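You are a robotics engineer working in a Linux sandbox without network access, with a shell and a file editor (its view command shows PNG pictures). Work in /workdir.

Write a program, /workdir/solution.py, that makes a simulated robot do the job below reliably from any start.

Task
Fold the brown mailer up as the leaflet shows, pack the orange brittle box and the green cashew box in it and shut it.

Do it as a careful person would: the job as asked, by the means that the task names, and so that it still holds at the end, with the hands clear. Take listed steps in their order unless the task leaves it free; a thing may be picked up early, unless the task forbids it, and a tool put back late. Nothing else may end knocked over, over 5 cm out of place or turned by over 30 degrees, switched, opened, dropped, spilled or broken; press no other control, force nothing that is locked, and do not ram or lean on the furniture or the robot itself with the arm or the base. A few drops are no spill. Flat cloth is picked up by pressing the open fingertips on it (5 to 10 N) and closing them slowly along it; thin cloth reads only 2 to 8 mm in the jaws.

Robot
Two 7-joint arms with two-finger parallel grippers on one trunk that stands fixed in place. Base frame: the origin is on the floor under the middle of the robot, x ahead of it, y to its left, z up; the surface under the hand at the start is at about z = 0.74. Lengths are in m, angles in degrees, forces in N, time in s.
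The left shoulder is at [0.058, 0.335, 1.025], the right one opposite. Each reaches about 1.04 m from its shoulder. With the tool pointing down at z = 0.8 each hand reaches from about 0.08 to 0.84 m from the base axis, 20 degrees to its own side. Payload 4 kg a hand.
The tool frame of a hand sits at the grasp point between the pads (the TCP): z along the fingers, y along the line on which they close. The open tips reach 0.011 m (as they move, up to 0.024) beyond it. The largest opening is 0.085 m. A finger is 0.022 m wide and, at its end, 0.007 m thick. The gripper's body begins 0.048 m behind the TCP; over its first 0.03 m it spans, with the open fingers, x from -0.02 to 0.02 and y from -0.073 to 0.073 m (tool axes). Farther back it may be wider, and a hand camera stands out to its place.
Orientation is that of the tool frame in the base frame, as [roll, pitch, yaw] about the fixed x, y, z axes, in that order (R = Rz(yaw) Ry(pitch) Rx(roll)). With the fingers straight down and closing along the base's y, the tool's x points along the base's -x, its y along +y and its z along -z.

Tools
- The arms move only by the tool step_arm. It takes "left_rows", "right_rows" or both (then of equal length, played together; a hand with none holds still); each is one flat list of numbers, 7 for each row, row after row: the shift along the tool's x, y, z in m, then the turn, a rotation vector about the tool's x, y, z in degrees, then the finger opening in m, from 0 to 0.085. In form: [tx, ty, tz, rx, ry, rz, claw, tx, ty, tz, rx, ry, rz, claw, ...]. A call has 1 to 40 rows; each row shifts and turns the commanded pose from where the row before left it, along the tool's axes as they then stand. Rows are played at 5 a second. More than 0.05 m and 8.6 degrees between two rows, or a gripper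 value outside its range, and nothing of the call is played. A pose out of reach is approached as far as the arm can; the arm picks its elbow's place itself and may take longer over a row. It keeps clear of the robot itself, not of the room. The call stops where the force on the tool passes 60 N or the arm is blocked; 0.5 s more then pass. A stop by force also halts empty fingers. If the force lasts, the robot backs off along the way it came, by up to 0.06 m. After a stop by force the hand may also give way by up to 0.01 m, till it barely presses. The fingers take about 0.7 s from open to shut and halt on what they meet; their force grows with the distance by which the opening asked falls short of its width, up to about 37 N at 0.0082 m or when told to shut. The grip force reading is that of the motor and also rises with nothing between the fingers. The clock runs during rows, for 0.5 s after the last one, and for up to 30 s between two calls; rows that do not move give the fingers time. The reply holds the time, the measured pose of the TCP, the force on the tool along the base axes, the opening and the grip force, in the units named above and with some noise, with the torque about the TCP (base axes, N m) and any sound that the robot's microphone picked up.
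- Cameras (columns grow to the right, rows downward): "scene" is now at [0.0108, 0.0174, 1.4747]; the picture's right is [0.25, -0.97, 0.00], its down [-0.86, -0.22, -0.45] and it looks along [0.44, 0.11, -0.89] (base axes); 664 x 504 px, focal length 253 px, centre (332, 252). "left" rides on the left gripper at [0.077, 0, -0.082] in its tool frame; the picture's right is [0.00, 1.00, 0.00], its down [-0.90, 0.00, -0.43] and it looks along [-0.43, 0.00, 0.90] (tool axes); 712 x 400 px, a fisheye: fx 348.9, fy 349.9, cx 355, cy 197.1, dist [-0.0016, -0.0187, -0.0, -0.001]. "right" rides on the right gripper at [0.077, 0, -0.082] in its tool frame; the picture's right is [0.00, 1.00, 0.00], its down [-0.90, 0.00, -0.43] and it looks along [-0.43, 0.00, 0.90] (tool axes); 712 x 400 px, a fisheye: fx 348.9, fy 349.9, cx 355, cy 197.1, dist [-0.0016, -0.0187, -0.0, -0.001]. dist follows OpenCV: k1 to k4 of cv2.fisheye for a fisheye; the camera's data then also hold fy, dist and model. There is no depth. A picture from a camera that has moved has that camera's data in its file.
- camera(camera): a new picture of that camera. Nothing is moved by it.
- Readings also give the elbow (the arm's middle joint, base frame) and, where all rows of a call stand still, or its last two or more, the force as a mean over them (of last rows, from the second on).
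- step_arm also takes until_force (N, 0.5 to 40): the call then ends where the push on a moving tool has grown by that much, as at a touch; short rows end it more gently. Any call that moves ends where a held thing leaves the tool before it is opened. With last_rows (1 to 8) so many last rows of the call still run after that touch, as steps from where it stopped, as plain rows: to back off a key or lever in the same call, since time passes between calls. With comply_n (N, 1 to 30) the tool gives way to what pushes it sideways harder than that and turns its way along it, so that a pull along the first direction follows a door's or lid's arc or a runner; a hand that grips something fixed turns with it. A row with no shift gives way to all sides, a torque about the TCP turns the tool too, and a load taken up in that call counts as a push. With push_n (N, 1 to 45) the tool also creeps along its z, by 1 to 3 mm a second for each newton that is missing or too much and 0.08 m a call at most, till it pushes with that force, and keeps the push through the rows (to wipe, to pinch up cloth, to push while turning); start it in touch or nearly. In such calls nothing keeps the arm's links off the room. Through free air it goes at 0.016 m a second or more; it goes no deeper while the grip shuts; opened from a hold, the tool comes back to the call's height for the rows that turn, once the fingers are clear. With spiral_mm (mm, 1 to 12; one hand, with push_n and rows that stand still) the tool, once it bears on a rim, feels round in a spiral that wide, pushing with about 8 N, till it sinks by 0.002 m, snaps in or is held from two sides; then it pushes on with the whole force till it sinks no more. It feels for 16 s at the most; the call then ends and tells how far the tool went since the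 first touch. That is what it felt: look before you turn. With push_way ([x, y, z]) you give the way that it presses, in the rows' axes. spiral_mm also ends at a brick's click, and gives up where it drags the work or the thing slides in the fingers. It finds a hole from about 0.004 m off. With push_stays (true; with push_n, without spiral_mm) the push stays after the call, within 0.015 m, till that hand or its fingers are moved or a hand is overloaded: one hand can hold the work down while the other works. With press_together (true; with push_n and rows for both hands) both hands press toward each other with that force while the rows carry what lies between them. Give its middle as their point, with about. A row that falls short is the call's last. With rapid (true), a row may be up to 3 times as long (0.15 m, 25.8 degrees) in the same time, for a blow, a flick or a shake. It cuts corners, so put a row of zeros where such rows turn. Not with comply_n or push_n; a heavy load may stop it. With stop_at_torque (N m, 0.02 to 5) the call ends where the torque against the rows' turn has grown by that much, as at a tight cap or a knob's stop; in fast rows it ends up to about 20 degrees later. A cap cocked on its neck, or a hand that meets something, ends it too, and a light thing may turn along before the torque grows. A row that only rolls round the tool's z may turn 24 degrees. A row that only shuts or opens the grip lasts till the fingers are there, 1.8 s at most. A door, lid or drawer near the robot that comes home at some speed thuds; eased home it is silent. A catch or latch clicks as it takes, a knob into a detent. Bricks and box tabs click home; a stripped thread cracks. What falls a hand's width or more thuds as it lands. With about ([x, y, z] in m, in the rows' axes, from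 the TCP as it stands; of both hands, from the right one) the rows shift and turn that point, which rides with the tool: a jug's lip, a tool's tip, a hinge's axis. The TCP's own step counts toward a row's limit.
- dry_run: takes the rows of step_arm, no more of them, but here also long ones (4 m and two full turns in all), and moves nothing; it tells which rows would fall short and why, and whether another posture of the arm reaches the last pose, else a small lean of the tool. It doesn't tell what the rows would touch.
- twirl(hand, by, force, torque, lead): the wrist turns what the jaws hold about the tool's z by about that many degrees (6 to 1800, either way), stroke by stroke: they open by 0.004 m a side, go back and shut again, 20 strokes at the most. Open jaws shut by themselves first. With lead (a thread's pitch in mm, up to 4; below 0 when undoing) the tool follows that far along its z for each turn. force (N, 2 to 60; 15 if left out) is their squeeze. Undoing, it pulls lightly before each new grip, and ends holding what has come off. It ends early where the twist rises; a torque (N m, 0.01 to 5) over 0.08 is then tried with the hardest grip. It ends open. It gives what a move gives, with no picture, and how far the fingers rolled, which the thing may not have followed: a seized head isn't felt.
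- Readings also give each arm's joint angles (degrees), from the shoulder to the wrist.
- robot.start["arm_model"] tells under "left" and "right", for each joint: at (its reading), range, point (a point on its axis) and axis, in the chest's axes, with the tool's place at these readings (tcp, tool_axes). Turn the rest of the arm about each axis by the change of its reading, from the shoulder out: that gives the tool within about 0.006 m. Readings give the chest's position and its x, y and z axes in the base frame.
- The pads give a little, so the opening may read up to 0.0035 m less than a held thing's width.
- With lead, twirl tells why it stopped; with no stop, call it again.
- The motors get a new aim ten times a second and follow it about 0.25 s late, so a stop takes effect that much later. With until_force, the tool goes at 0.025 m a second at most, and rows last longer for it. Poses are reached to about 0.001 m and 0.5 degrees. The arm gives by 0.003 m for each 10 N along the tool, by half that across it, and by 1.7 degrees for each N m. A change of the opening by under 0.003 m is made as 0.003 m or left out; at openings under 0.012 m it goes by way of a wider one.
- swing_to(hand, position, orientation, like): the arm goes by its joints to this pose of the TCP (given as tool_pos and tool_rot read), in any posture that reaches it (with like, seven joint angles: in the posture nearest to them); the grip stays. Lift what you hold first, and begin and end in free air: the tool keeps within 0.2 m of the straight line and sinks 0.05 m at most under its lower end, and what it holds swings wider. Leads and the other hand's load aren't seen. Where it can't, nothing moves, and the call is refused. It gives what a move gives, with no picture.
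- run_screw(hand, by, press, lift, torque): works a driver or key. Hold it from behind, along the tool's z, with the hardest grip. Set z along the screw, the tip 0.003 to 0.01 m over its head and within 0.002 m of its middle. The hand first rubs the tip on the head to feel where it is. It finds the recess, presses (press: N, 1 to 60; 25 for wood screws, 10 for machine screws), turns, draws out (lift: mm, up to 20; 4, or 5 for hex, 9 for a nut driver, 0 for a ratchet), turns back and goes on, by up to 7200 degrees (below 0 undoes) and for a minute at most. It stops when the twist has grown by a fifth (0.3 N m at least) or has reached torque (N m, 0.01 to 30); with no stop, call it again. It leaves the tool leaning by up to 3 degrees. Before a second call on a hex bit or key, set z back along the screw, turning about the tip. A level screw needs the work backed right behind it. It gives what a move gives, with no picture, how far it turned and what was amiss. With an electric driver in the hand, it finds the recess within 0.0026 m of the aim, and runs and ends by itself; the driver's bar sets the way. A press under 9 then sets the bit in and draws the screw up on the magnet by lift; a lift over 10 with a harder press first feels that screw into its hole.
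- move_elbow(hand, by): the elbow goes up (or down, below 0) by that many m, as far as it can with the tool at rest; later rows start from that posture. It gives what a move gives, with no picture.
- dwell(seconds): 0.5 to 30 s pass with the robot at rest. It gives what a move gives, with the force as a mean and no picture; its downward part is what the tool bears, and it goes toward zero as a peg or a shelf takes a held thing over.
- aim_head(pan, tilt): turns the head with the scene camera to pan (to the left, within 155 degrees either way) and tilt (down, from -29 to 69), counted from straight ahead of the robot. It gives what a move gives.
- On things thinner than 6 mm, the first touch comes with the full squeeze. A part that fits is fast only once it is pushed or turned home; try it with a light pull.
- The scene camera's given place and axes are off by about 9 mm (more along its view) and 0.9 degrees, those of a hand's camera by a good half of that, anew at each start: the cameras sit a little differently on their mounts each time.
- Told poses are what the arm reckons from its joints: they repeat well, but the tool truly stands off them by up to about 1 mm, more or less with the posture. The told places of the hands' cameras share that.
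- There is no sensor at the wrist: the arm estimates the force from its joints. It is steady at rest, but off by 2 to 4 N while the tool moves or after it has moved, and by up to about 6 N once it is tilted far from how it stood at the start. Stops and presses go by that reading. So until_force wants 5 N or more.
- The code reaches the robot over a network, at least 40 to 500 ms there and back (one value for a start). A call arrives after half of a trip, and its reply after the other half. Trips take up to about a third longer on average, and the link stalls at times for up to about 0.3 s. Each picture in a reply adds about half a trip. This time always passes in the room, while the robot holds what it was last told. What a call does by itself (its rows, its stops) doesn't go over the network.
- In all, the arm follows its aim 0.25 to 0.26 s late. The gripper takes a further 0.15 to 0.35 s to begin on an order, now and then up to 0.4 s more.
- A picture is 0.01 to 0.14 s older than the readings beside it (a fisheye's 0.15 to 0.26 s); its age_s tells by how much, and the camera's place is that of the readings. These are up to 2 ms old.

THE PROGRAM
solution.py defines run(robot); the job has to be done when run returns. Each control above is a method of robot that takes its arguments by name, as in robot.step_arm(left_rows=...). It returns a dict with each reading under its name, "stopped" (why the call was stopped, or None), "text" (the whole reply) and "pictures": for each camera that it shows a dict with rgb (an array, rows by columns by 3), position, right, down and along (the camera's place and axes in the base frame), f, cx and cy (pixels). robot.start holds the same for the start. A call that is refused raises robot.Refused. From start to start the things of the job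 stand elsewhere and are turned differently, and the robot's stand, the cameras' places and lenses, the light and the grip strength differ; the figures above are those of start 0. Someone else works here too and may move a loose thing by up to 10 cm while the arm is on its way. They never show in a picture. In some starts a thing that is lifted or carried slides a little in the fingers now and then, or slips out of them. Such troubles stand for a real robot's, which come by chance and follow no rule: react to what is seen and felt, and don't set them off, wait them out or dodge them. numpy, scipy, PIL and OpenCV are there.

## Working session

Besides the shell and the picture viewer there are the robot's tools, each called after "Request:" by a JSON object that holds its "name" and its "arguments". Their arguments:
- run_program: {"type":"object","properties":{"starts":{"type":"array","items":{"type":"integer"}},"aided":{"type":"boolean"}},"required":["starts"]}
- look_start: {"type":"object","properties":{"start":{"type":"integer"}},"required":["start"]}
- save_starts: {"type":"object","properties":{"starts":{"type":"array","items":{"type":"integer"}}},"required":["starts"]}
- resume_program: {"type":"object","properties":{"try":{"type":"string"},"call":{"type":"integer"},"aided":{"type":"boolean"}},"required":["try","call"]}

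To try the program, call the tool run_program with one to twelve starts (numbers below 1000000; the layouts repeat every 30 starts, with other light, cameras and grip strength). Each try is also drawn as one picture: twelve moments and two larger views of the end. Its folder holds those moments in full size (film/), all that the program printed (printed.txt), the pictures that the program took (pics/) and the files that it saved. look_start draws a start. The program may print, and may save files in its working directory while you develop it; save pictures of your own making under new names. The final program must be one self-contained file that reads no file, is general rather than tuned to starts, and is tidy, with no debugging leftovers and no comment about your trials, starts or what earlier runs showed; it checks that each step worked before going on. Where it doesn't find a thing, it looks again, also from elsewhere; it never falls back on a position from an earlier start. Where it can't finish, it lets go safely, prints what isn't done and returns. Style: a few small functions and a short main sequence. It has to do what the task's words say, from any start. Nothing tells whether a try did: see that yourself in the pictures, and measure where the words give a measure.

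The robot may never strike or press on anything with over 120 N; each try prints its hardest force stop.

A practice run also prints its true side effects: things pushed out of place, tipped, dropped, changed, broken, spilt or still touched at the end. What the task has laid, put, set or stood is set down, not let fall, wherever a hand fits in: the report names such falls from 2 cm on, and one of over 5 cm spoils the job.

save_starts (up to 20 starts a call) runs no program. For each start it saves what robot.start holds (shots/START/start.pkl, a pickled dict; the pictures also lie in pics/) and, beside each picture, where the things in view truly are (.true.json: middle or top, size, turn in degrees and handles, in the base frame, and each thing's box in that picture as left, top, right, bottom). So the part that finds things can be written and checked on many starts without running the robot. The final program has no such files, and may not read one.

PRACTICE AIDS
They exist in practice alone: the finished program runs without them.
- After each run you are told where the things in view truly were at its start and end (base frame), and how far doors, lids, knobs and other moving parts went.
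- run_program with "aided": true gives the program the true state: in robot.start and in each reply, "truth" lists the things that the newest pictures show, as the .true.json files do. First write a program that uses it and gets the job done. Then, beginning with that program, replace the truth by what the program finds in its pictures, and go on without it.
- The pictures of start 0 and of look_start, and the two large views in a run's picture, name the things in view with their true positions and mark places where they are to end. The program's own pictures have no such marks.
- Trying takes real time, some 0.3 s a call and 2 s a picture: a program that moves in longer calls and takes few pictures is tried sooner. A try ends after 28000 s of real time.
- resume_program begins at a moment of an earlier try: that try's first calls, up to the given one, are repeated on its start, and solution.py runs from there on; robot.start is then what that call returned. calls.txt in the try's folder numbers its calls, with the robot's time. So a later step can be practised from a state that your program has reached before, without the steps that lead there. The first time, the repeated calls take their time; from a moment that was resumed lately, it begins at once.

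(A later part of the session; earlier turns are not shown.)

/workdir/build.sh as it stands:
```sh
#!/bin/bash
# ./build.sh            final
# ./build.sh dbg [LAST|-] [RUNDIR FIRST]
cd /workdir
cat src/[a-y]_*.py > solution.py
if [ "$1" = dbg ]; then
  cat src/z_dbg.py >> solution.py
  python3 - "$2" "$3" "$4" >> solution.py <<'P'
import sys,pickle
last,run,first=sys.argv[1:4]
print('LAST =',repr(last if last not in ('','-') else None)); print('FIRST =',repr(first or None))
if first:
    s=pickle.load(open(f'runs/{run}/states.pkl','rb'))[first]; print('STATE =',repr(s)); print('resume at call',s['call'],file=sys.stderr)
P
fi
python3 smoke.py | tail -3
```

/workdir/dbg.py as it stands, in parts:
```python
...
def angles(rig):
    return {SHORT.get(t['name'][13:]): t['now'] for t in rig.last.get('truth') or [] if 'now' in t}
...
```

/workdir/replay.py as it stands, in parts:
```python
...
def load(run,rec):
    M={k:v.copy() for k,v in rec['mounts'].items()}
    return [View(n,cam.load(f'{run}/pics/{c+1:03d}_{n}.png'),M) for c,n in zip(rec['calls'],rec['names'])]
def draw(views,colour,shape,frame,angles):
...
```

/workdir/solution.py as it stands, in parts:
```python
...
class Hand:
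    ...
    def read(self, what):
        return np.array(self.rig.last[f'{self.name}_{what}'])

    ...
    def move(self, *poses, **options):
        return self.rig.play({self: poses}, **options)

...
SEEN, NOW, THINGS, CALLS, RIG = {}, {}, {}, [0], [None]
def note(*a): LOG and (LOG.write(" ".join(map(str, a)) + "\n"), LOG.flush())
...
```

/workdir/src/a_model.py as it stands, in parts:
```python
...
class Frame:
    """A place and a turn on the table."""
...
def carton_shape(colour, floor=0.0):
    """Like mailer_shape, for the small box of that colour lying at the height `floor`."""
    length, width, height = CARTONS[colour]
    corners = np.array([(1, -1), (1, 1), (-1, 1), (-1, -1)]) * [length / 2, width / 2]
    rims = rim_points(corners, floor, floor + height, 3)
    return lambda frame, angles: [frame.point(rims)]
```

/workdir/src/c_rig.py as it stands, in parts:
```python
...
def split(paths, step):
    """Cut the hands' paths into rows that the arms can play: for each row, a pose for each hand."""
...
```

```bash
cd /workdir; grep -A22 "^== back wall (" runs/057_start10/log.txt | cut -c1-230; echo; grep -A8 "^== back wall (" runs/057_start6/log.txt | cut -c1-230; echo; grep -A12 "^== back wall (" runs/057_start18/log.txt | cut -c1-230; grep -A12 "^== back wall (" runs/057_start24/log.txt | cut -c1-230
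```

```text
== back wall (resume at call 46, t=84.5)
47 hold L-55,-93,26 f3,0,-2 R177,-43,138 f2,-1,1 | M-0,0 y-0.3
48 hold L-52,-91,9 f-8,-5,36 R178,-44,139 f0,-0,0 | M3,2 y0.2
49 fold_back_wall L-52,-91,9 f-8,-5,36 R185,200,24 f2,-2,1 | M3,2 y0.1
50 crease L-53,-91,10 f1,-2,2 R12,49,52 f3,1,1 STOP stopped in row 33 (left hand): the force on the tool passed its limit at 60 N (the readings are from after the stop); the commanded pose is now the measured one | M4,-1 y-0.9 B=1
!! PRINT back wall: stopped in row 33 (left hand): the force on the tool passed its limit at 60 N (the readings are from after the stop); the commanded pose is now the measured one
51 let_go L-88,-126,56 f2,1,-4 R11,48,50 f1,-1,0 | M-4,-129 y-3.3 B=63 rbe=12
52 let_go L-88,-126,55 f2,1,-4 R17,65,117 f2,-0,0 | M-4,-129 y-3.2 B=55
53 park L-191,-35,139 f-1,-0,-2 R177,-44,138 f0,-0,-1 | M22,-178 y-28.0 B=64
    fit brown [54, 55, 56] share 0.02 err -142,161 y33.7 B=75/64 rbe=9/12 0.2s
    fit brown [54, 55, 56] share 0.02 err -138,168 y28.5 B=52/64 rbe=9/12 0.2s
    fit brown [54, 55, 56] share 0.01 err -147,155 y37.2 B=17/64 rbe=9/12 0.1s
    fit brown [54, 55, 56] share 0.82 err 2,-1 y0.1 B=65/64 rbe=8/12 0.2s
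    fit brown [54, 55, 56] share 0.82 err 2,-1 y0.1 B=65/64 rbe=8/12 0.2s
    fit brown [54, 55, 56] share 0.43 err 3,-2 y-0.2 B=21/64 rbe=11/12 0.2s
!! FAILED back wall
!! PRINT failed: back wall
== back wall+ (resume at call 56, t=113.2)
57 drag L-149,2,95 f-3,1,-0 !!off q46,38,-15,92,6,45,118 R140,19,100 f1,1,1 !!off q-91,27,-88,145,40,42,151 <right hand out of reach, approached as far as the arm can: row 6 (row 6: joint 4 at its end (1 is at the shoulder); short
58 let_go L-156,-0,239 f0,-0,-1 !!off q45,28,-16,79,4,67,120 R140,20,100 f1,2,1 | M16,21 y-9.5 tilt4 B=114 lw=1
59 let_go L-156,0,239 f0,-0,-1 !!off q45,28,-16,79,4,67,120 R142,22,169 f1,1,-1 | M13,11 y-8.4 tilt21 B=88 LID=3 rfe=-3 rw=3
60 park L-257,29,215 f1,-1,-1 !!off q30,27,-17,86,1,61,134 R73,194,139 f1,0,0 | M5,13 y-6.8 B=66 ro=0
!! PRINT Stopped: the right hand could not reach its place. Not done: back wall, front wall lifted, front wall, right ears, left ears, right side lifted, right side wall, left side lifted, left side wall, orange box, green box, tu

== back wall (resume at call 88, t=151.1)
89 hold L-54,-92,26 f0,0,-1 R183,-33,139 f0,2,2 | M-0,0 y-0.1
90 hold L-54,-91,8 f-11,-8,39 R183,-33,139 f0,2,1 | M1,2 y0.1
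91 fold_back_wall L-54,-91,8 f-10,-7,38 R185,200,25 f1,2,2 | M1,2 y0.1
92 crease L-52,-91,11 w6 f2,-1,6 R11,48,51 f1,6,2 STOP stopped in row 34 (left hand): the force on the tool passed its limit at 60 N (the readings are from after the stop); the commanded pose is now the measured one | M2,-3 y-1.0 
!! PRINT back wall: stopped in row 34 (left hand): the force on the tool passed its limit at 60 N (the readings are from after the stop); the commanded pose is now the measured one
93 let_go L-90,-126,56 w18 f-0,-1,0 R10,47,50 f2,3,2 | M-4,-95 y-3.1 B=71 rbe=12
94 let_go L-90,-125,56 w18 f-0,-0,-0 R16,63,117 f1,2,2 | M-5,-99 y-3.4 B=63
95 park L-186,-40,138 f-0,-0,-0 R183,-34,138 f1,4,1 | M25,-172 y-27.1

== back wall (resume at call 46, t=96.6)
47 hold L-55,-92,25 f-1,-1,2 R181,-33,139 f-1,0,-0 | M-1,0 y-0.3
48 hold L-54,-91,8 f-13,-8,40 R180,-33,139 f-1,1,0 | M2,2 y-0.0
49 fold_back_wall L-53,-91,8 f-13,-7,40 R185,200,26 f-1,-2,1 | M2,2 y-0.0
50 crease L-53,-90,8 f-13,-6,40 R10,32,42 f-1,5,2 | M2,2 y0.0 B=136 rbe=-1
51 crease.dwell L-53,-90,8 f-13,-6,40 R10,31,41 f-1,4,1 | M2,2 y0.0 lbe=-5 rbe=-5
52 crease L-53,-90,8 f-13,-6,40 R10,71,51 f-0,2,-0 | M2,2 y0.0 B=94 lbe=-1 rbe=6
53 fold_back_wall L-53,-90,8 f-13,-6,41 R219,130,79 f-1,-0,-1 | M2,2 y0.1 B=79
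54 park L-189,-38,141 f1,1,1 R180,-32,139 f1,0,-1 | M1,1 y-0.0
    fit brown [55, 56, 57] share 0.88 err -0,0 y0.2 B=79/79 rbe=6/6 0.2s
    fit brown [55, 56, 57] share 0.88 err -0,-0 y0.1 B=79/79 rbe=6/6 0.2s
    fit brown [55, 56, 57] share 0.61 err 0,-0 y0.2 B=14/79 rbe=10/6 0.2s
== front wall lifted (resume at call 57, t=139.7)
== back wall (resume at call 46, t=90.3)
47 hold L-54,-92,26 f-1,1,4 R183,-43,138 f-1,1,-1 | M1,0 y-0.1
48 hold L-54,-92,8 f-12,-5,44 R182,-43,139 f-1,1,-1 | M2,2 y0.1
49 fold_back_wall L-53,-91,8 f-12,-5,44 R186,198,25 f-1,0,-2 | M2,2 y0.1
50 crease L-53,-91,8 f-12,-5,43 R11,32,42 f-0,5,2 | M3,2 y0.2 tilt2 B=137 rbe=-2
51 crease.dwell L-53,-91,8 f-11,-4,43 R11,30,41 f0,3,1 | M3,2 y0.2 tilt2 lbe=-6 rbe=-6
52 crease L-53,-91,8 f-12,-5,43 R11,71,52 f0,-1,-1 | M3,2 y0.2 B=95 lbe=-1 rbe=4
53 fold_back_wall L-53,-91,8 f-11,-4,43 R221,131,79 f-0,-1,-1 | M3,2 y0.3 B=80
54 park L-187,-44,141 f1,0,4 R184,-42,139 f1,1,-1 | M2,1 y0.0
    fit brown [55, 56, 57] share 0.87 err -1,-0 y0.0 B=80/80 rbe=4/4 0.2s
    fit brown [55, 56, 57] share 0.87 err -1,-0 y0.0 B=79/80 rbe=4/4 0.2s
    fit brown [55, 56, 57] share 0.59 err -0,-1 y0.0 B=14/80 rbe=10/4 0.2s
== front wall lifted (resume at call 57, t=134.7)
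```

View /workdir/runs/057_start10/film.png

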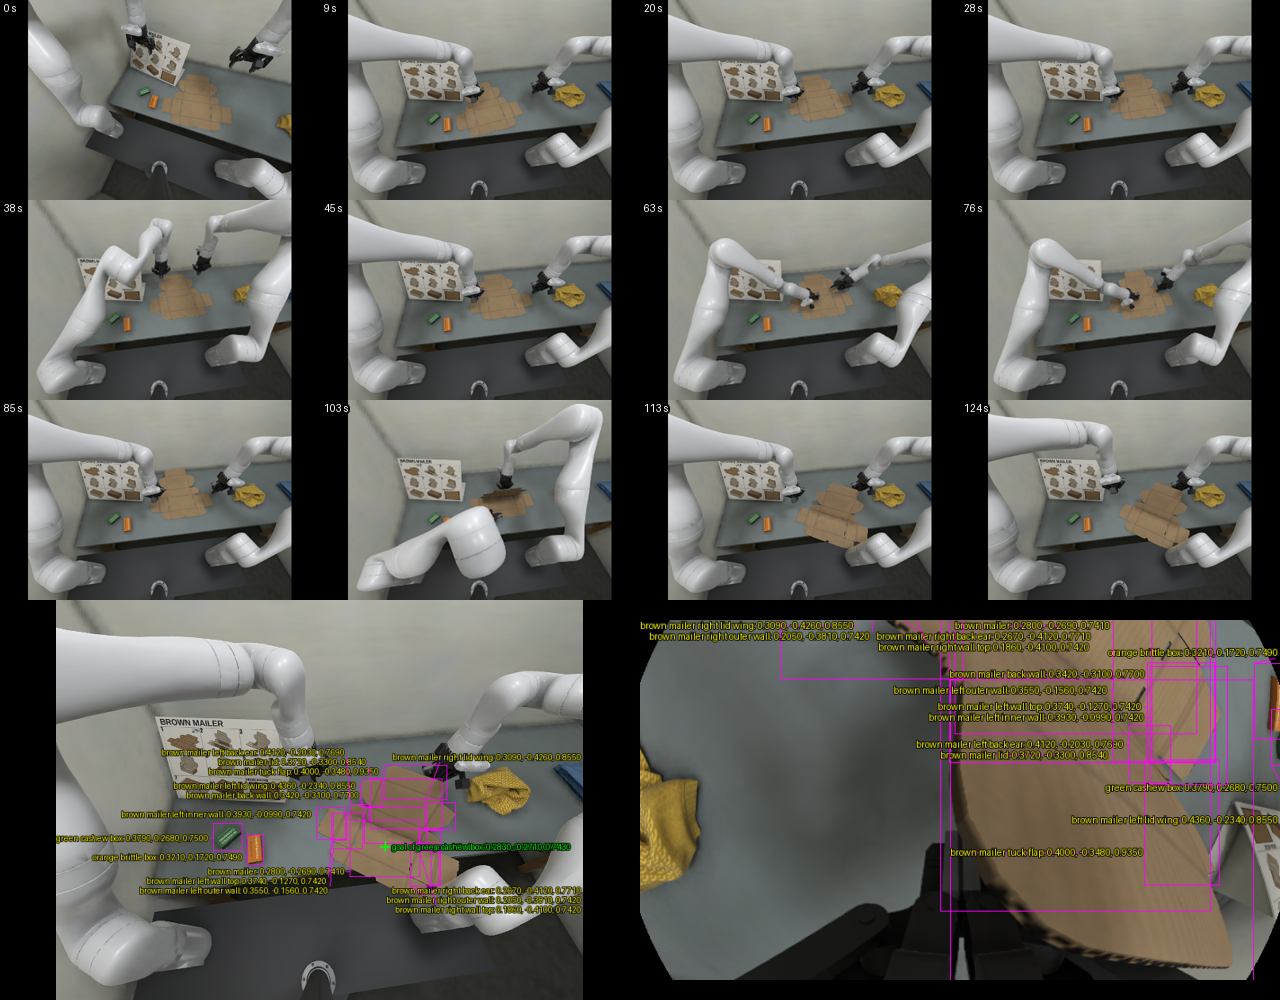

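```bash
cd /workdir && for s in 6 10 18 24; do echo "--- $s"; grep -A16 "^== back wall lifted" runs/057_start$s/log.txt | tail -8 | head -6| cut -c1-150; done; echo; grep -A40 "^== front wall lifted" runs/057_start24/log.txt | cut -c1-200
```

```text
--- 6
82 lift_wall L-17,34,6 f-5,-4,28 R153,60,62 w30 f-0,3,2 | M3,2 y-0.2 B=24 rbe=30
83 lift_wall L-17,34,6 f-5,-3,28 R148,76,8 f0,-1,5 | M3,2 y-0.1 B=13 rbe=-1
84 lift_wall L-17,34,6 f-5,-3,27 R123,60,49 f1,2,0 | M3,2 y-0.1 B=17 rbe=12
85 park L-185,-39,141 f-1,0,1 R185,-33,139 f1,2,1 | M2,1 y-0.3
    fit brown [86, 87, 88] share 0.89 err 0,-0 y0.1 B=18/17 rbe=9/12 0.2s
    fit brown [86, 87, 88] share 0.89 err 0,-0 y0.1 B=18/17 rbe=9/12 0.2s
--- 10
40 lift_wall L-17,33,6 f-5,-5,26 R154,60,62 w30 f0,-3,0 | M3,1 y-0.4 B=24 rbe=30
41 lift_wall L-17,34,6 f-6,-5,26 R149,76,8 f-1,-2,4 | M3,2 y-0.4 B=11 rbe=-1
42 lift_wall L-17,34,6 f-5,-5,26 R124,59,48 f2,-1,-0 | M3,2 y-0.4 B=17 rbe=12
43 park L-189,-34,140 f-0,-1,-1 R180,-43,138 f1,-0,-0 | M2,1 y-0.6
    fit brown [44, 45, 46] share 0.90 err 0,-0 y0.3 B=17/17 rbe=9/12 0.2s
    fit brown [44, 45, 46] share 0.90 err 0,-0 y0.3 B=17/17 rbe=9/12 0.2s
--- 18
40 lift_wall L-16,34,6 f-6,-5,29 R154,61,62 w30 f-2,-2,1 | M3,2 y-0.4 B=24 rbe=30
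41 lift_wall L-16,35,6 f-6,-5,29 R149,77,8 f-1,-2,4 | M3,2 y-0.3 B=12 rbe=-1
42 lift_wall L-16,35,6 f-6,-5,28 R124,60,49 f-0,-1,-0 | M3,2 y-0.3 B=17 rbe=12
43 park L-187,-37,140 f0,3,3 R182,-33,139 f-1,0,-0 | M1,1 y-0.6
    fit brown [44, 45, 46] share 0.87 err 1,-0 y0.4 B=18/17 rbe=10/12 0.2s
    fit brown [44, 45, 46] share 0.87 err 1,-0 y0.4 B=18/17 rbe=9/12 0.2s
--- 24
40 lift_wall L-17,33,6 f-7,-2,32 R155,59,62 w30 f-1,1,-3 | M3,2 y-0.3 B=24 rbe=30
41 lift_wall L-16,33,6 f-7,-2,32 R150,76,8 f-3,-2,2 | M3,2 y-0.2 B=14 rbe=-1
42 lift_wall L-16,33,6 f-7,-2,32 R125,58,48 f0,1,-1 | M3,2 y-0.2 B=17 rbe=11
43 park L-186,-42,141 f-2,2,3 R184,-43,138 f-1,1,-1 | M2,1 y-0.3
    fit brown [44, 45, 46] share 0.87 err -1,-0 y0.1 B=18/17 rbe=10/11 0.2s
    fit brown [44, 45, 46] share 0.87 err -1,-0 y0.1 B=18/17 rbe=9/11 0.2s

== front wall lifted (resume at call 57, t=134.7)
58 hold L-20,-33,26 f1,3,4 R183,-43,139 f1,1,-1 | M1,0 y-0.0
59 hold L-19,-32,5 f-8,-3,36 R182,-44,139 f2,0,-1 | M2,1 y-0.1
60 lift_wall L-19,-32,5 f-7,-3,36 R144,-92,17 w50 f0,-1,-1 | M2,1 y-0.0
61 lift_wall L-19,-32,5 f-7,-2,36 R132,-92,3 w52 f9,0,5 | M2,1 y-0.0
62 lift_wall L-19,-32,5 f-7,-2,36 R102,-92,54 w52 f6,-1,5 | M2,1 y-0.0 rfe=62
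63 lift_wall L-18,-32,5 f-8,-3,36 R111,-92,25 w50 f2,1,-3 | M2,1 y-0.0 rfe=31
64 lift_wall L-18,-32,5 f-7,-2,36 R119,-91,19 w3 f-1,-1,-3 | M2,1 y-0.0 rfe=45
65 lift_wall L-17,-31,5 f-6,-2,36 R120,-67,36 w3 f0,-2,1 | M3,2 y0.1 F=49
66 lift_wall L-17,-31,5 f-6,-2,36 R155,-66,61 w30 f-2,1,-4 | M3,2 y0.1 F=22 rfe=29
67 lift_wall L-17,-31,5 f-5,-1,35 R150,-75,7 f-3,2,5 | M3,2 y0.1 F=10 rfe=-1
68 lift_wall L-17,-31,5 f-5,-2,36 R125,-59,47 f-0,-2,-3 | M3,2 y0.1 F=16 rfe=11
69 park L-188,-45,141 f-1,2,3 R183,-42,137 f-2,-1,-2 | M2,1 y-0.0
    fit brown [70, 71, 72] share 0.84 err -0,-0 y0.1 B=79/79 rbe=3/4 F=13/16 0.2s
    fit brown [70, 71, 72] share 0.83 err -0,-0 y0.1 B=79/79 rbe=3/4 F=12/16 0.2s
    fit brown [70, 71, 72] share 0.83 err -0,-0 y0.0 B=79/79 rbe=3/4 F=12/16 0.2s
== front wall (resume at call 72, t=164.8)
73 hold L-15,10,24 f1,2,5 R181,-43,137 f-1,-1,-2 | M0,0 y-0.1
74 hold L-13,12,3 f-6,-2,23 R181,-44,137 f-1,-0,-2 | M1,1 y-0.1
75 fold_front_wall L-13,12,3 f-6,-2,24 R30,-144,8 f0,-0,2 | M2,1 y-0.1
76 crease L-15,20,4 f-3,4,20 R30,-42,34 f2,-9,8 | M1,20 y4.5 B=74 F=107
77 crease.dwell L-14,20,3 f-3,4,19 R30,-40,33 f1,-6,4 | M1,20 y4.4 F=110 rfe=5
78 crease L-14,20,3 f-3,4,19 R31,-107,40 f-0,1,-1 | M1,20 y3.9 F=64 rfe=11
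79 park L-189,-46,140 f-1,1,4 R181,-45,140 f-1,-1,0 | M1,18 y4.0
    fit brown [80, 81, 82] share 0.87 err -1,-0 y-0.0 B=75/74 rbe=3/5 F=64/64 0.2s
    fit brown [80, 81, 82] share 0.87 err -1,-0 y-0.0 B=75/74 rbe=3/5 F=63/64 0.2s
    fit brown [80, 81, 82] share 0.60 err -1,-0 y-0.0 B=75/74 rbe=3/5 F=13/64 0.2s
!! FAILED front wall
!! PRINT failed: front wall
== front wall+ (resume at call 82, t=194.2)
83 drag L-147,-0,20 f0,2,5 R148,-0,19 f-1,-0,0 | M1,0 y0.0
84 drag L-150,-15,21 f2,1,2 R146,-37,19 f-1,-1,-1 | M-1,-19 y-2.6
85 park L-194,-51,140 f0,1,5 R175,-74,140 f0,0,-0 | M-1,-19 y-2.6
    fit brown [86, 87, 88] share 0.75 err 0,-1 y0.1 B=74/74 rbe=3/5 F=69/64 0.2s
89 hold L-15,11,25 f2,4,3 R178,-47,140 f0,1,-0 | M-0,1 y-0.1
90 hold L-13,12,3 f-4,1,21 R177,-47,140 f0,1,-0 | M2,2 y-0.0
91 fold_front_wall L-13,12,3 f-4,1,21 R30,-144,7 f-1,-1,1 | M2,2 y-0.2
92 crease L-12,13,3 f-3,2,20 R31,-39,33 f2,-5,5 | M2,3 y0.3 F=136 rfe=-1
93 crease.dwell L-12,13,3 f-3,2,20 R31,-39,33 f2,-4,4 | M2,3 y0.3 lfe=-4
94 crease L-12,13,3 f-3,2,20 R31,-107,39 f0,0,-1 | M2,3 y0.3 F=81 lfe=-1 rfe=7
95 park L-191,-40,140 f2,1,2 R178,-47,140 f-1,-1,-1 | M1,2 y0.3
```

```bash
cd /workdir && grep -E "^50 crease" runs/057_start10/log.txt | cut -c200-; grep -E "^92 crease" runs/057_start6/log.txt | cut -c200-; ./build.sh dbg 'front wall lifted' 057_start10 'back wall' && cat >> solution.py <<'E'
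def crease(A, pose_at, angles, back):
    A.move(*map(pose_at, angles[angles < 95]))
    for a in angles[angles >= 95]:
        A.move(pose_at(a)); note('    ', round(a), {k: NOW[k] for k in ('B', 'F', 'rbe', 'ro', 'lo')}, A.rig.left.read('moment'), A.rig.left.read('width'), THINGS['brown mailer']['centre'])
    raise Last
E
```

```text
 measured one | M4,-1 y-0.9 B=114 rbe=3
the measured one | M2,-3 y-1.0 B=112 rbe=4
smoke ok 8resume at call 46
```

Request:
{"name": "resume_program", "arguments": {"try": "057_start10", "call": 46, "aided": true}}

```text
start 10: the program ran to its end; ended at 117 s after 21 calls; force stops 0; side effects: order box front is still touched; order box back is still touched; picture: runs/058_start10/film.png
truly, at the start (base frame, m): brown mailer middle [0.36, -0.123, 0.741], turned -82.0 degrees; orange brittle box middle [0.321, 0.172, 0.749], turned -175.0 degrees; brown mailer inside top [0.364, -0.122, 0.743], turned -82.0 degrees; green cashew box middle [0.379, 0.268, 0.75], turned 132.0 degrees; leaflet middle [0.628, 0.253, 0.873], turned -100.0 degrees; brown mailer right back ear middle [0.469, -0.236, 0.741], turned to 0.0 degrees (shut 90.0, open 0.0); brown mailer right lid wing middle [0.56, -0.211, 0.741], turned to 0.0 degrees (shut 90.0, open 0.0); brown mailer right outer wall middle [0.379, -0.256, 0.741], turned to 0.0 degrees (shut 90.0, open 0.0); brown mailer back wall middle [0.453, -0.109, 0.741], turned to -0.0 degrees (shut 90.0, open 0.0); brown mailer right wall top middle [0.384, -0.291, 0.742], turned to 0.0 degrees (shut 90.0, open 0.0); brown mailer lid middle [0.543, -0.097, 0.741], turned to -0.0 degrees (shut 90.0, open 0.0); brown mailer right inner wall middle [0.389, -0.325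, 0.742], turned to 0.0 degrees (shut 90.0, open 0.0); brown mailer tuck flap middle [0.63, -0.084, 0.741], turned to -0.0 degrees (shut 90.0, open 0.0); brown mailer right front ear middle [0.287, -0.262, 0.742], turned to 0.0 degrees (shut 90.0, open 0.0); brown mailer left inner wall middle [0.332, 0.08, 0.741], turned to 0.0 degrees (shut 90.0, open 0.0); brown mailer left back ear middle [0.433, 0.016, 0.741], turned to 0.0 degrees (shut 90.0, open 0.0)
truly, at the end (base frame, m): brown mailer middle [0.452, -0.233, 0.743], turned -88.0 degrees; orange brittle box middle [0.321, 0.172, 0.749], turned -175.0 degrees; brown mailer inside top [0.456, -0.233, 0.744], turned -88.0 degrees; green cashew box middle [0.379, 0.268, 0.75], turned 132.0 degrees; brown mailer back wall middle [0.49, -0.232, 0.765], turned to 137.7 degrees (shut 90.0, open 0.0); brown mailer left front ear middle [0.357, -0.108, 0.742], turned to 0.9 degrees (shut 90.0, open 0.0); brown mailer lid middle [0.42, -0.234, 0.825], turned to 0.5 degrees (shut 90.0, open 0.0); brown mailer front wall middle [0.359, -0.235, 0.741], turned to 1.3 degrees (shut 90.0, open 0.0); brown mailer left lid wing middle [0.416, -0.118, 0.825], turned to 0.1 degrees (shut 90.0, open 0.0); brown mailer right back ear middle [0.495, -0.359, 0.765], turned to -3.0 degrees (shut 90.0, open 0.0); brown mailer right lid wing middle [0.423, -0.349, 0.825], turned to 1.2 degrees (shut 90.0, open 0.0); brown mailer left outer wall middle [0.448, -0.098, 0.743], turned to 0.3 degrees (shut 90.0, open 0.0); brown mailer tuck flap middle [0.354, -0.235, 0.881], turned to -0.0 degrees (shut 90.0, open 0.0); brown mailer right outer wall middle [0.456, -0.368, 0.743], turned to 0.0 degrees (shut 90.0, open 0.0); brown mailer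 left back ear middle [0.488, -0.104, 0.765], turned to -3.4 degrees (shut 90.0, open 0.0); brown mailer left wall top middle [0.447, -0.063, 0.743], turned to 0.6 degrees (shut 90.0, open 0.0)
truly, parts that move: brown mailer right back ear turns from 90 (shut) to 0 (open) degrees: 0 at the start, -3 to 64.3 on the way, -3 at the end; brown mailer right lid wing turns from 90 (shut) to 0 (open) degrees: 0 at the start, 0 to 1.2 on the way, 1.2 at the end; brown mailer right outer wall turns from 90 (shut) to 0 (open) degrees: 0 at the start, -3.2 to 0.6 on the way, 0 at the end; brown mailer back wall turns from 90 (shut) to 0 (open) degrees: -0 at the start, -0 to 137.7 on the way, 137.7 at the end; brown mailer right wall top turns from 90 (shut) to 0 (open) degrees: 0 at the start, -0.1 to 0.9 on the way, 0.7 at the end; brown mailer lid turns from 90 (shut) to 0 (open) degrees: -0 at the start, -0.5 to 0.5 on the way, 0.5 at the end; brown mailer right inner wall turns from 90 (shut) to 0 (open) degrees: 0 at the start, 0 to 0.1 on the way, 0.1 at the end; brown mailer tuck flap turns from 90 (shut) to 0 (open) degrees: -0 at the start, -0 to -0 on the way, -0 at the end
```

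```bash
cd /workdir && ./lg 1 200
```

```text
== back wall (resume at call 46, t=85.3)
47 hold L-54,-92,26 f2,-0,-2 R177,-43,138 f0,-1,-1 | M-0,0 y-0.2 B=17 rbe=12
48 hold L-53,-91,8 f-11,-7,39 R178,-44,139 f0,-1,-1 | M2,1 y0.1
49 fold_back_wall L-53,-91,8 f-11,-7,39 R185,200,26 f2,-2,1 | M2,2 y0.1
50 crease L-53,-91,8 f-10,-6,38 R11,69,53 f2,3,3 | M1,2 y0.3 B=95
51 crease L-53,-91,8 f-10,-6,38 R11,67,53 f3,4,2 | M1,2 y0.3
     97 {'B': 97.3, 'F': 0.7, 'rbe': 12.0, 'ro': 0.5, 'lo': 0.8} [-0.   0.5 -0.1] 0.0 [0.452, -0.232, 0.742]
52 crease L-53,-91,8 f-10,-6,38 R11,65,54 f2,3,2 | M1,2 y0.3 B=100
     100 {'B': 99.7, 'F': 1.1, 'rbe': 11.9, 'ro': -0.1, 'lo': 0.8} [-0.   0.5 -0.1] 0.0 [0.452, -0.232, 0.743]
53 crease L-53,-91,8 f-10,-6,38 R11,63,54 f3,4,1 | M1,2 y0.3
     102 {'B': 101.5, 'F': 1.0, 'rbe': 11.8, 'ro': -0.4, 'lo': 0.8} [ 0.   0.5 -0.1] 0.0 [0.452, -0.232, 0.743]
54 crease L-53,-91,8 f-10,-6,39 R11,61,54 f2,5,3 | M1,2 y0.3 B=104
     105 {'B': 104.1, 'F': 1.0, 'rbe': 11.4, 'ro': -1.0, 'lo': 0.8} [-0.   0.5 -0.1] 0.0 [0.452, -0.232, 0.743]
55 crease L-53,-91,9 f-10,-6,39 R11,59,54 f2,5,3 | M1,2 y0.3
     108 {'B': 106.1, 'F': 1.1, 'rbe': 11.0, 'ro': -1.4, 'lo': 0.8} [-0.1  0.5 -0.1] 0.0 [0.452, -0.232, 0.743]
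56 crease L-53,-91,9 f-10,-6,39 R10,56,53 f0,4,2 | M1,2 y0.3 B=110
     110 {'B': 109.6, 'F': 1.1, 'rbe': 10.6, 'ro': -2.1, 'lo': 0.8} [-0.   0.5 -0.1] 0.0 [0.452, -0.232, 0.744]
57 crease L-53,-91,9 f-10,-6,39 R11,54,53 f2,5,2 | M1,2 y0.3 ro=-2
     113 {'B': 112.0, 'F': 1.0, 'rbe': 10.1, 'ro': -2.5, 'lo': 0.8} [-0.   0.5 -0.1] 0.0 [0.452, -0.232, 0.744]
58 crease L-53,-91,9 f-10,-6,39 R11,51,52 f1,5,2 | M1,2 y0.3 B=115
     115 {'B': 115.1, 'F': 1.0, 'rbe': 9.6, 'ro': -3.0, 'lo': 0.8} [-0.   0.5 -0.1] 0.0 [0.452, -0.232, 0.744]
59 crease L-53,-91,9 f-10,-6,39 R11,49,51 f3,6,3 | M1,2 y0.3 B=118 rbe=9
     118 {'B': 117.7, 'F': 1.1, 'rbe': 8.9, 'ro': -3.2, 'lo': 0.8} [-0.   0.4 -0.1] 0.0 [0.452, -0.232, 0.744]
60 crease L-52,-91,8 f-10,-7,39 R11,44,50 f3,3,3 | M2,2 y0.3 tilt2 B=122 rbe=2 ro=-0
     121 {'B': 122.3, 'F': 1.9, 'rbe': 1.5, 'ro': -0.0, 'lo': 0.7} [ 0.   0.4 -0.1] 0.0 [0.452, -0.233, 0.744]
61 crease L-52,-91,9 f-10,-6,38 R11,42,48 f1,4,1 | M2,2 y0.3 tilt2
     123 {'B': 124.4, 'F': 1.8, 'rbe': 1.2, 'ro': -0.0, 'lo': 0.6} [ 0.   0.4 -0.1] 0.0 [0.452, -0.233, 0.743]
62 crease L-52,-91,9 f-10,-6,38 R11,41,47 f2,4,2 | M2,2 y0.3 tilt2 B=127
     126 {'B': 126.9, 'F': 1.8, 'rbe': 0.8, 'ro': -0.0, 'lo': 0.6} [ 0.   0.4 -0.1] 0.0 [0.452, -0.233, 0.743]
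63 crease L-52,-91,9 f-10,-6,38 R10,38,45 f1,4,2 | M2,2 y0.3 B=130
     128 {'B': 130.0, 'F': 1.4, 'rbe': 0.4, 'ro': -0.0, 'lo': 0.5} [ 0.   0.4 -0.1] 0.0 [0.452, -0.233, 0.743]
64 crease L-52,-91,9 f-10,-6,38 R10,35,44 f2,3,1 | M2,2 y0.3 B=133
     131 {'B': 132.8, 'F': 1.4, 'rbe': 0.1, 'ro': 0.0, 'lo': 0.4} [-0.   0.4 -0.1] 0.0 [0.452, -0.233, 0.743]
65 crease L-52,-91,9 f-9,-6,38 R10,34,43 f-0,4,3 | M2,2 y0.3
     134 {'B': 134.5, 'F': 1.2, 'rbe': -0.1, 'ro': 0.0, 'lo': 0.3} [ 0.   0.4 -0.1] 0.0 [0.452, -0.233, 0.743]
66 crease L-52,-91,9 f-10,-6,38 R10,33,41 f-1,5,3 | M2,2 y0.3 B=136
     136 {'B': 135.8, 'F': 0.8, 'rbe': -0.9, 'ro': 0.0, 'lo': 0.3} [ 0.   0.4 -0.1] 0.0 [0.452, -0.233, 0.742]
67 crease L-52,-91,9 f-10,-6,38 R11,31,40 f1,7,5 | M2,2 y0.3 lbe=-3 rbe=-3
     139 {'B': 137.6, 'F': 1.2, 'rbe': -2.7, 'ro': 0.0, 'lo': 0.3} [-0.   0.4 -0.1] 0.0 [0.452, -0.233, 0.743]
END {'li': 0, 'rt': 1, 'ri': 0, 'lt': 1, 'ro': 0, 'rfe': 0, 'lo': 0, 'lfe': 1, 'rbe': -3, 'lbe': -3, 'F': 1, 'lw': 0, 'B': 138, 'rw': 1, 'LID': 0, 'T': 0}
```

```bash
cd /workdir && grep -E "^57 drag" runs/057_start10/log.txt | cut -c100-900; echo; grep -A52 "^== orange box (" runs/057_start18/log.txt | cut -c1-190
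```

```text
0,42,151 <right hand out of reach, approached as far as the arm can: row 6 (row 6: joint 4 at its end (1 is at the shoulder); short by 0.023 m and 1.0 degrees)> | M16,20 y-9.5 tilt4 LID=6 lw=6 ro=-4 rw=6

== orange box (resume at call 185, t=458.0)
    fit orange [186] share 0.98 err -3,-1 y-179.4  0.0s
187 pick L-406,-143,61 w70 f0,1,2 R189,-23,140 f-0,0,0 | M1,0 y0.0 B=89
    fit orange [188] share 0.42 err -0,-18 y-179.9  0.0s
    fit orange [189] share 0.00 err -243,-402 y163.0  0.0s
190 locate_carton L5,-25,151 f-1,-1,1 R189,-23,140 f0,-0,0 | M1,0 y0.0
    fit orange [191] share 0.97 err -4,-2 y178.6  0.0s
192 pick L-406,-145,31 w69 f1,0,0 R189,-23,140 f0,0,-0 | M1,0 y0.0
193 pick L-406,-146,6 w69 f-1,0,2 R189,-23,140 f0,0,0 | M1,0 y0.0
194 pick L-406,-145,5 w43 f1,1,2 R189,-23,140 f0,0,0 | M1,0 y0.0 orange@-403,-143,9 y17
195 put L-189,-20,36 w43 f-0,1,0 R189,-23,140 f-0,-0,-0 | M1,0 y0.0 orange@-189,-24,40 y271
196 put L-21,2,82 w43 f2,1,-2 R189,-23,140 f-1,-0,-0 | M1,0 y0.0 orange@-20,-1,86 y270
    fit orange [197] share 0.56 err 1,-17 y-179.8  0.0s
198 put L-21,6,77 w43 f3,1,0 R189,-23,140 f-1,-0,-0 | M1,0 y0.0 orange@-21,3,81 y270
199 put L-21,6,8 w43 f-1,2,3 R189,-23,140 f-1,-0,-0 | M1,0 y0.0 orange@-21,3,12 y270
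200 put L-21,6,37 w53 f1,2,2 R189,-23,140 f-1,-0,-0 | M1,0 y0.0
201 pack L-9,2,36 f0,0,0 R189,-23,140 f-1,-0,-0 | M1,0 y0.0 orange@-48,5,12 y-89
202 pack L0,-50,142 w40 f-0,0,-0 R189,-23,140 f-1,-0,-0 | M1,0 y0.0
203 park L-180,-29,141 f0,2,-0 R189,-23,140 f0,-0,-0 | M1,0 y0.0
    fit brown [204, 205, 206] share 0.91 err -1,-0 y-0.0 B=89/89 rbe=86/90 F=89/90 rfe=87/90 lbe=87/90 lfe=87/90 ro=87/90 ri=89/88 rt=91/91 lo=88/90 li=89/87 lt=91/92 0.4s
207 raise_elbow.move_elbow L-180,-29,141 f1,0,0 R189,-23,140 f0,-0,0 | M1,0 y0.0
    fit orange [208] share 0.94 err -9,-1 y-179.3  0.0s
!! FAILED orange box
!! PRINT failed: orange box
== orange box+ (resume at call 208, t=496.6)
    fit orange [209] share 0.94 err -8,-1 y-179.4  0.0s
210 slide_carton L-48,13,75 f1,2,-0 R189,-23,140 f0,1,0 | M1,0 y0.0
211 slide_carton L-49,12,20 f-2,-2,1 R189,-23,140 f-0,0,0 STOP stopped in row 3 (left hand): the force on the tool changed by as much as was asked; the commanded pose now lies on the row's l
212 slide_carton L-35,2,28 f2,-0,-0 R189,-23,140 f-0,0,0 | M3,1 y-0.1 orange@-42,2,12 y271
213 slide_carton L-0,-49,141 f1,1,1 R189,-23,140 f-0,0,0 | M3,1 y-0.1
214 park L-181,-28,140 f1,0,1 R189,-23,140 f0,1,-0 | M3,1 y-0.1
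    fit brown [215, 216, 217] share 0.91 err -1,-0 y0.0 B=89/89 rbe=85/90 F=89/90 rfe=87/90 lbe=87/90 lfe=86/90 ro=88/90 ri=89/88 rt=90/91 lo=88/90 li=89/88 lt=91/92 0.4s
    fit orange [218] share 0.78 err -15,-1 y180.0  0.0s
!! FAILED orange box+
!! PRINT failed: orange box+
== orange box++ (resume at call 218, t=507.9)
    fit orange [219] share 0.78 err -8,-1 y-179.8  0.0s
220 slide_carton L-45,10,75 f-2,0,3 R188,-23,140 f-0,-0,-0 | M1,0 y-0.0
221 slide_carton L-45,10,20 f-0,1,2 R187,-23,140 f-0,-0,-0 STOP stopped in row 3 (left hand): the force on the tool changed by as much as was asked; the commanded pose now lies on the row's 
222 slide_carton L-35,2,26 f3,1,0 R187,-23,140 f-0,0,-0 | M1,-1 y0.1 orange@-36,-5,12 y-84
223 slide_carton L-0,-50,140 f-2,1,-1 R187,-23,140 f-0,-0,-0 | M1,-1 y0.1
224 park L-182,-28,139 f1,2,-1 R187,-23,140 f-0,0,-1 | M1,-1 y0.1
    fit brown [225, 226, 227] share 0.92 err -1,0 y-0.1 B=89/89 rbe=85/90 F=89/90 rfe=86/90 lbe=87/90 lfe=86/90 ro=88/90 ri=89/88 rt=90/91 lo=88/90 li=89/88 lt=91/92 0.4s
    fit orange [228] share 0.74 err -4,-1 y-178.8  0.0s
== green box (resume at call 228, t=520.4)
    fit green [229] share 1.00 err 3,1 y-0.9  0.0s
230 pick L-497,-31,60 w74 f1,-1,1 R187,-21,140 f-0,-0,-1 | M1,-0 y0.1
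    fit green [231] share 0.49 err -27,0 y-0.1  0.0s
    fit green [232] share 0.93 err 3,0 y0.3  0.0s
233 pick L-497,-30,30 w74 f1,1,0 R187,-21,140 f0,-0,-1 | M1,-0 y0.1
234 pick L-497,-31,5 w74 f0,1,-0 R187,-21,140 f0,0,-1 | M1,-0 y0.1
235 pick L-496,-30,4 w48 f-2,0,1 R187,-22,140 f1,-0,-1 | M1,-0 y0.1
236 put L-190,-20,34 w48 f0,0,-1 R187,-21,140 f0,0,-1 | M1,-0 y0.1 green@-190,-24,40 y90
```

```bash
cd /workdir && grep -A46 "^== left side wall (" runs/057_start24/log.txt | cut -c1-200; grep -h ELB runs/057_start*/log.txt | cut -c1-120
```

```text
== left side wall (resume at call 185, t=471.4)
186 pinch_side L-182,-23,139 f2,2,2 R100,-1,84 w35 f-0,-1,-1 | M0,0 y-0.2
187 pinch_side L-182,-23,139 f2,1,2 R100,-1,44 w10 f1,-2,10 | M0,0 y-0.1
188 roll_side L-255,-0,8 f2,2,3 R100,-1,44 w10 f1,-2,10 ELB0.38 | M0,0 y-0.1
189 roll_side L-125,-0,112 w76 f2,2,3 R100,-1,44 w10 f1,-2,10 | M0,1 y-0.0 lbe=89 lfe=90 li=23 lo=87 lt=13
190 roll_side L-103,0,36 w76 f1,2,7 R100,-1,44 w10 f1,-2,10 | M0,1 y-0.0 li=36 lt=96
191 roll_side L-90,30,27 w32 f-1,1,3 R100,-0,44 w10 f1,-1,9 | M-1,1 y-0.4 li=55
192 roll_side L-97,30,25 w18 f4,2,6 R99,-0,44 w10 f-0,-1,9 | M-1,1 y-0.2 li=92 lt=78
193 roll_side L-99,32,13 w14 f-10,-6,36 R99,-0,44 w10 f0,-0,7 | M-1,1 y-0.2 li=106 lo=90 lt=70
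194 roll_side L-98,31,11 w15 f-8,-2,35 R99,-0,44 w10 f1,-0,9 | M-1,1 y-0.2
195 roll_side L-99,31,11 w12 f-7,1,36 R100,-1,43 w10 f-0,-2,8 | M0,1 y-0.4
196 roll_side L-97,30,10 w14 f-8,-3,33 R100,-1,43 w10 f0,0,6 <heard: click, click> | M0,1 y-0.2 li=88 lt=92
197 roll_side L-100,30,90 w40 f-0,1,-0 R100,-1,43 w10 f0,-1,7 | M0,0 y-0.0
198 fold_side L-100,30,89 w40 f-1,1,-0 R100,-1,85 w35 f-0,-2,-1 | M0,0 y-0.0
199 park L-181,-23,139 f0,3,4 R188,-24,139 f-1,-0,-1 | M0,0 y-0.0
    fit brown [200, 201, 202] share 0.93 err -1,0 y-0.1 B=89/88 rbe=86/90 F=89/90 rfe=87/90 lbe=85/90 lfe=86/90 ro=88/90 ri=89/87 rt=91/92 lo=88/90 li=89/87 lt=91/92 0.3s
    fit brown [200, 201, 202] share 0.95 err -0,0 y-0.0 B=89/88 rbe=86/90 F=89/90 rfe=87/90 lbe=86/90 lfe=86/90 ro=88/90 ri=89/87 rt=91/92 lo=88/90 li=61/87 lt=55/92 0.3s
    fit brown [200, 201, 202] share 0.75 err -2,0 y-0.2 B=89/88 rbe=86/90 F=89/90 rfe=87/90 lbe=84/90 lfe=88/90 ro=87/90 ri=89/87 rt=90/92 lo=19/90 li=26/87 lt=0/92 0.3s
!! FAILED left side wall
!! PRINT failed: left side wall
== left side wall+ (resume at call 202, t=510.1)
203 pinch_side L-181,-23,139 f-1,3,3 R100,0,84 w35 f2,-0,-3 | M0,-0 y0.0
204 pinch_side L-181,-24,139 f-1,3,3 R100,-0,44 w10 f-0,-4,6 | M-1,1 y0.1
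205 roll_side L-255,-0,7 f-0,2,4 R100,-0,44 w10 f-0,-4,6 ELB0.38 | M-1,1 y0.1
206 roll_side L-125,-0,112 w75 f2,1,3 R100,-0,44 w10 f-0,-5,6 | M-1,1 y-0.1
207 roll_side L-103,0,35 w75 f1,3,4 R100,-0,44 w10 f-0,-4,6 | M-1,1 y-0.1
208 roll_side L-89,29,26 w32 f1,1,-0 R100,-0,44 w10 f-0,-4,6 | M-1,1 y-0.1
209 roll_side L-100,30,21 w10 f2,2,-1 R100,-0,44 w10 f0,-4,6 | M0,1 y0.1
210 roll_side L-100,32,11 w10 f-9,-2,29 R100,-0,44 w10 f1,-3,5 | M0,1 y0.1
211 roll_side L-98,31,9 w14 f-12,-4,32 R100,-0,44 w10 f1,-3,5 | M0,1 y0.1
212 roll_side L-99,31,9 w10 f-10,-3,32 R101,-0,43 w10 f1,-3,5 | M0,1 y0.1 li=86 lt=95
213 roll_side L-97,31,9 w14 f-9,-3,31 R101,0,43 w10 f1,-3,5 | M1,1 y0.1
214 roll_side L-99,31,9 w10 f-10,-4,31 R101,0,43 w10 f1,-3,4 | M1,1 y0.1
215 roll_side L-97,31,9 w14 f-9,-4,32 R101,0,43 w10 f1,-2,5 | M1,1 y0.1
216 roll_side L-99,31,9 w10 f-9,-3,33 R101,0,43 w10 f1,-3,4 | M1,1 y0.1
217 roll_side L-97,31,9 w14 f-9,-2,33 R101,-0,43 w10 f1,-3,5 | M1,-0 y0.1
218 roll_side L-99,31,9 w10 f-10,-2,33 R101,-0,43 w10 f2,-5,7 | M1,1 y0.1
219 roll_side L-100,30,90 w40 f1,2,0 R100,-0,43 w10 f1,-4,6 | M0,-0 y-0.1
220 fold_side L-100,30,89 w40 f1,2,-0 R100,-0,85 w35 f1,-1,-2 | M0,-0 y-0.1 ri=89 rt=91
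221 park L-181,-24,139 f2,2,3 R190,-25,140 f-2,-1,-2 | M0,-0 y-0.1
    fit brown [222, 223, 224] share 0.93 err -1,-0 y0.1 B=89/90 rbe=86/90 F=89/90 rfe=87/90 lbe=85/90 lfe=85/90 ro=88/90 ri=89/89 rt=90/91 lo=88/90 li=89/86 lt=91/93 0.4s
    fit brown [222, 223, 224] share 0.93 err -1,-0 y0.1 B=89/90 rbe=86/90 F=89/90 rfe=87/90 lbe=85/90 lfe=85/90 ro=88/90 ri=89/89 rt=90/91 lo=88/90 li=76/86 lt=75/93 0.4s
    fit brown [222, 223, 224] share 0.94 err -1,-0 y0.1 B=89/90 rbe=86/90 F=89/90 rfe=87/90 lbe=85/90 lfe=85/90 ro=88/90 ri=89/89 rt=90/91 lo=89/90 li=61/86 lt=54/93 0.4s
== orange box (resume at call 224, t=560.9)
    fit orange [225] share 1.00 err -1,4 y179.7  0.0s
226 pick L-611,64,58 w69 f0,2,4 R190,-24,140 f-1,-1,-2 | M1,0 y-0.2
    fit orange [227] share 0.21 err -1,18 y178.8  0.0s
162 lift_side L-255,-0,9 f-0,1,2 R19,1,2 f2,-6,33 ELB0.39 | M1,0 y-0.1 li=15 lt=6
163 lift_side L-250,0,51 f-0,1,1 R19,1,2 f2,-5,33 ELB0.39 | M1,1 y-0.1 lo=20
171 roll_side L-255,-1,9 f2,-1,-1 R100,0,43 w10 f-1,-2,7 ELB0.38 | M0,1 y-0.1
277 fold_wing L-185,39,124 f0,0,1 R-5,-60,36 w3 f1,-2,14 ELB0.42 | M1,1 y-0.0
282 fold_wing L-143,11,125 f-1,-1,0 R-5,-60,35 w3 f0,-2,11 ELB0.40 | M1,1 y0.0
283 release_front L-142,11,125 f-1,0,1 R-6,-85,152 w30 f-1,-1,-0 ELB0.40 | M1,-1 y-0.0
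179 lift_side L-256,0,7 f-0,3,4 R18,-0,2 f4,-6,32 ELB0.39 | M1,1 y-0.0 li=14 lt=6
180 lift_side L-250,0,50 f1,2,4 R19,0,2 f5,-5,32 ELB0.39 | M1,1 y-0.0 lo=19
188 roll_side L-255,-0,8 f2,2,3 R100,-1,44 w10 f1,-2,10 ELB0.38 | M0,0 y-0.1
205 roll_side L-255,-0,7 f-0,2,4 R100,-0,44 w10 f-0,-4,6 ELB0.38 | M-1,1 y0.1
294 fold_wing L-185,39,125 f0,2,4 R-6,-63,35 w3 f0,-3,16 ELB0.42 | M1,-1 y0.2
299 fold_wing L-142,10,126 f0,3,4 R-6,-63,34 w3 f-1,-1,10 ELB0.38 | M1,-1 y0.2
300 release_front L-142,10,126 f0,3,4 R-6,-86,151 w30 f0,0,-1 ELB0.38 | M1,-2 y0.2 orange@-48,0,12 y-89 green@27,-5,13 y
1 get_ready L-486,29,326 f-1,2,-1 R-88,74,326 f2,1,2 ELB0.41 | M-111,53 y-155.9
```

```bash
cd /workdir && cat > cart.py <<'E'
import sys; from replay import *
ims=[]
for spec in sys.argv[1:]:
    r,call=spec.split(':'); run=glob.glob(f'runs/{r}*')[0]; R=pickle.load(open(run+'/fits.pkl','rb'))
    rec=[x for x in R if x['calls']==[int(call)]][0]; V=load(run,rec); v=V[0]
    c=rec['colour']; im=draw(V,c,carton_shape(c),Frame(*rec['true']),{})[:,:712]
    ims.append(np.vstack([im,cv2.cvtColor(cv2.copyMakeBorder((v.colours[c][:400]*255).astype(np.uint8),0,0,0,712-v.size[1],0),cv2.COLOR_GRAY2BGR)]))
cv2.imwrite('m.png',np.hstack(ims))
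E
python3 cart.py 057_start18:188 057_start18:231 057_start24:227
```

```text
Traceback (most recent call last):
  File "/workdir/cart.py", line 5, in <module>
    rec=[x for x in R if x['calls']==[int(call)]][0]; V=load(run,rec); v=V[0]
                                                        ~~~~^^^^^^^^^
  File "/workdir/replay.py", line 6, in load
    return [View(n,cam.load(f'{run}/pics/{c+1:03d}_{n}.png'),M) for c,n in zip(rec['calls'],rec['names'])]
                   ~~~~~~~~^^^^^^^^^^^^^^^^^^^^^^^^^^^^^^^^^
  File "/workdir/cam.py", line 3, in load
    c=json.load(open(path.replace('.png','.json'))); c['rgb']=cv2.imread(path)[:,:,::-1].copy(); return c
                ~~~~^^^^^^^^^^^^^^^^^^^^^^^^^^^^^^
FileNotFoundError: [Errno 2] No such file or directory: 'runs/057_start18/pics/189_left.json'
```

View /workdir/m.png

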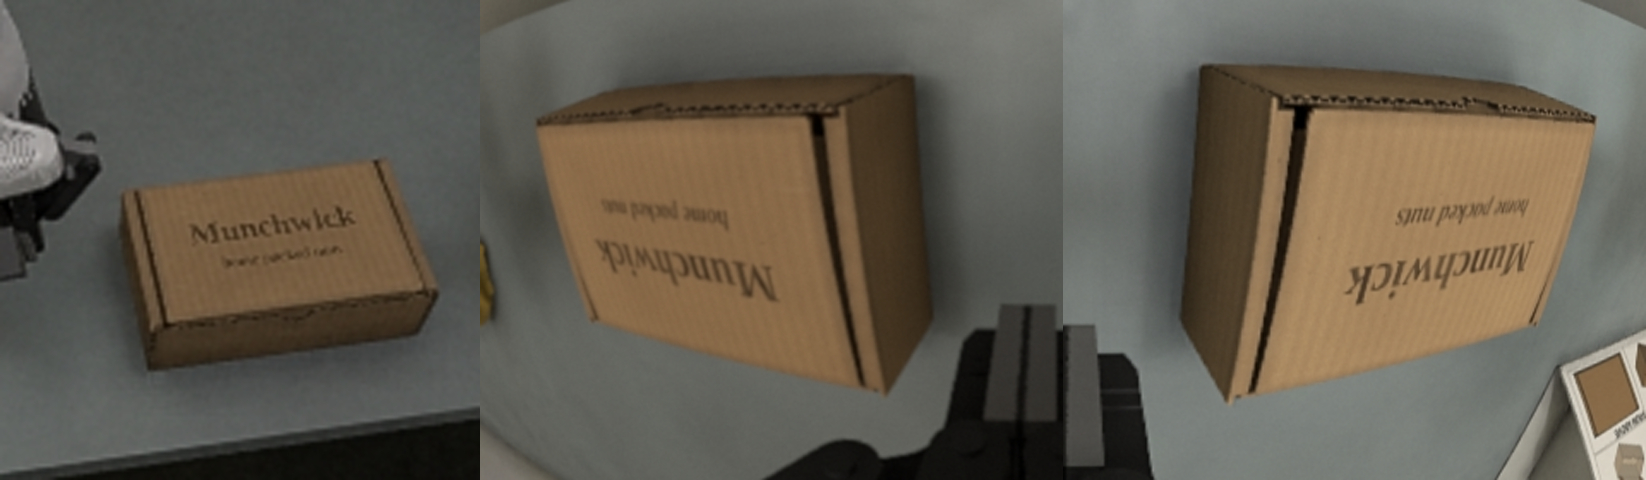

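```bash
cd /workdir && ls runs/057_start18/pics/*.png | sed 's/.*\///' | tr '\n' ' ' | cut -c1-900; echo; sed -n '1,12p' runs/057_start18/calls.txt | cut -c1-100
```

```text
000_left.png 000_right.png 000_scene.png 008_scene.png 009_left.png 010_right.png 015_scene.png 016_left.png 017_right.png 022_scene.png 023_left.png 024_right.png 026_scene.png 027_left.png 028_right.png 031_left.png 032_right.png 035_scene.png 036_left.png 037_right.png 055_scene.png 056_left.png 057_right.png 070_scene.png 071_left.png 072_right.png 088_scene.png 089_left.png 090_right.png 100_scene.png 101_left.png 102_right.png 119_scene.png 120_left.png 121_right.png 137_scene.png 138_left.png 139_right.png 144_scene.png 145_left.png 146_right.png 156_scene.png 157_left.png 158_right.png 174_scene.png 175_left.png 176_right.png 183_scene.png 184_left.png 185_right.png 194_scene.png 195_left.png 196_right.png 213_scene.png 214_left.png 215_right.png 216_scene.png 218_left.png 219_scene.png 221_left.png 227_left.png 235_scene.png 236_left.png 237_right.png 239_scene.png 240_scene.png

1 1.2 s step_arm
2 17.2 s swing_to
3 19.5 s swing_to
4 20.8 s aim_head
5 23.0 s step_arm
6 23.1 s camera
7 23.4 s camera
8 23.6 s camera
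9 27.2 s step_arm
10 33.0 s step_arm
11 34.9 s step_arm
12 35.0 s camera
```

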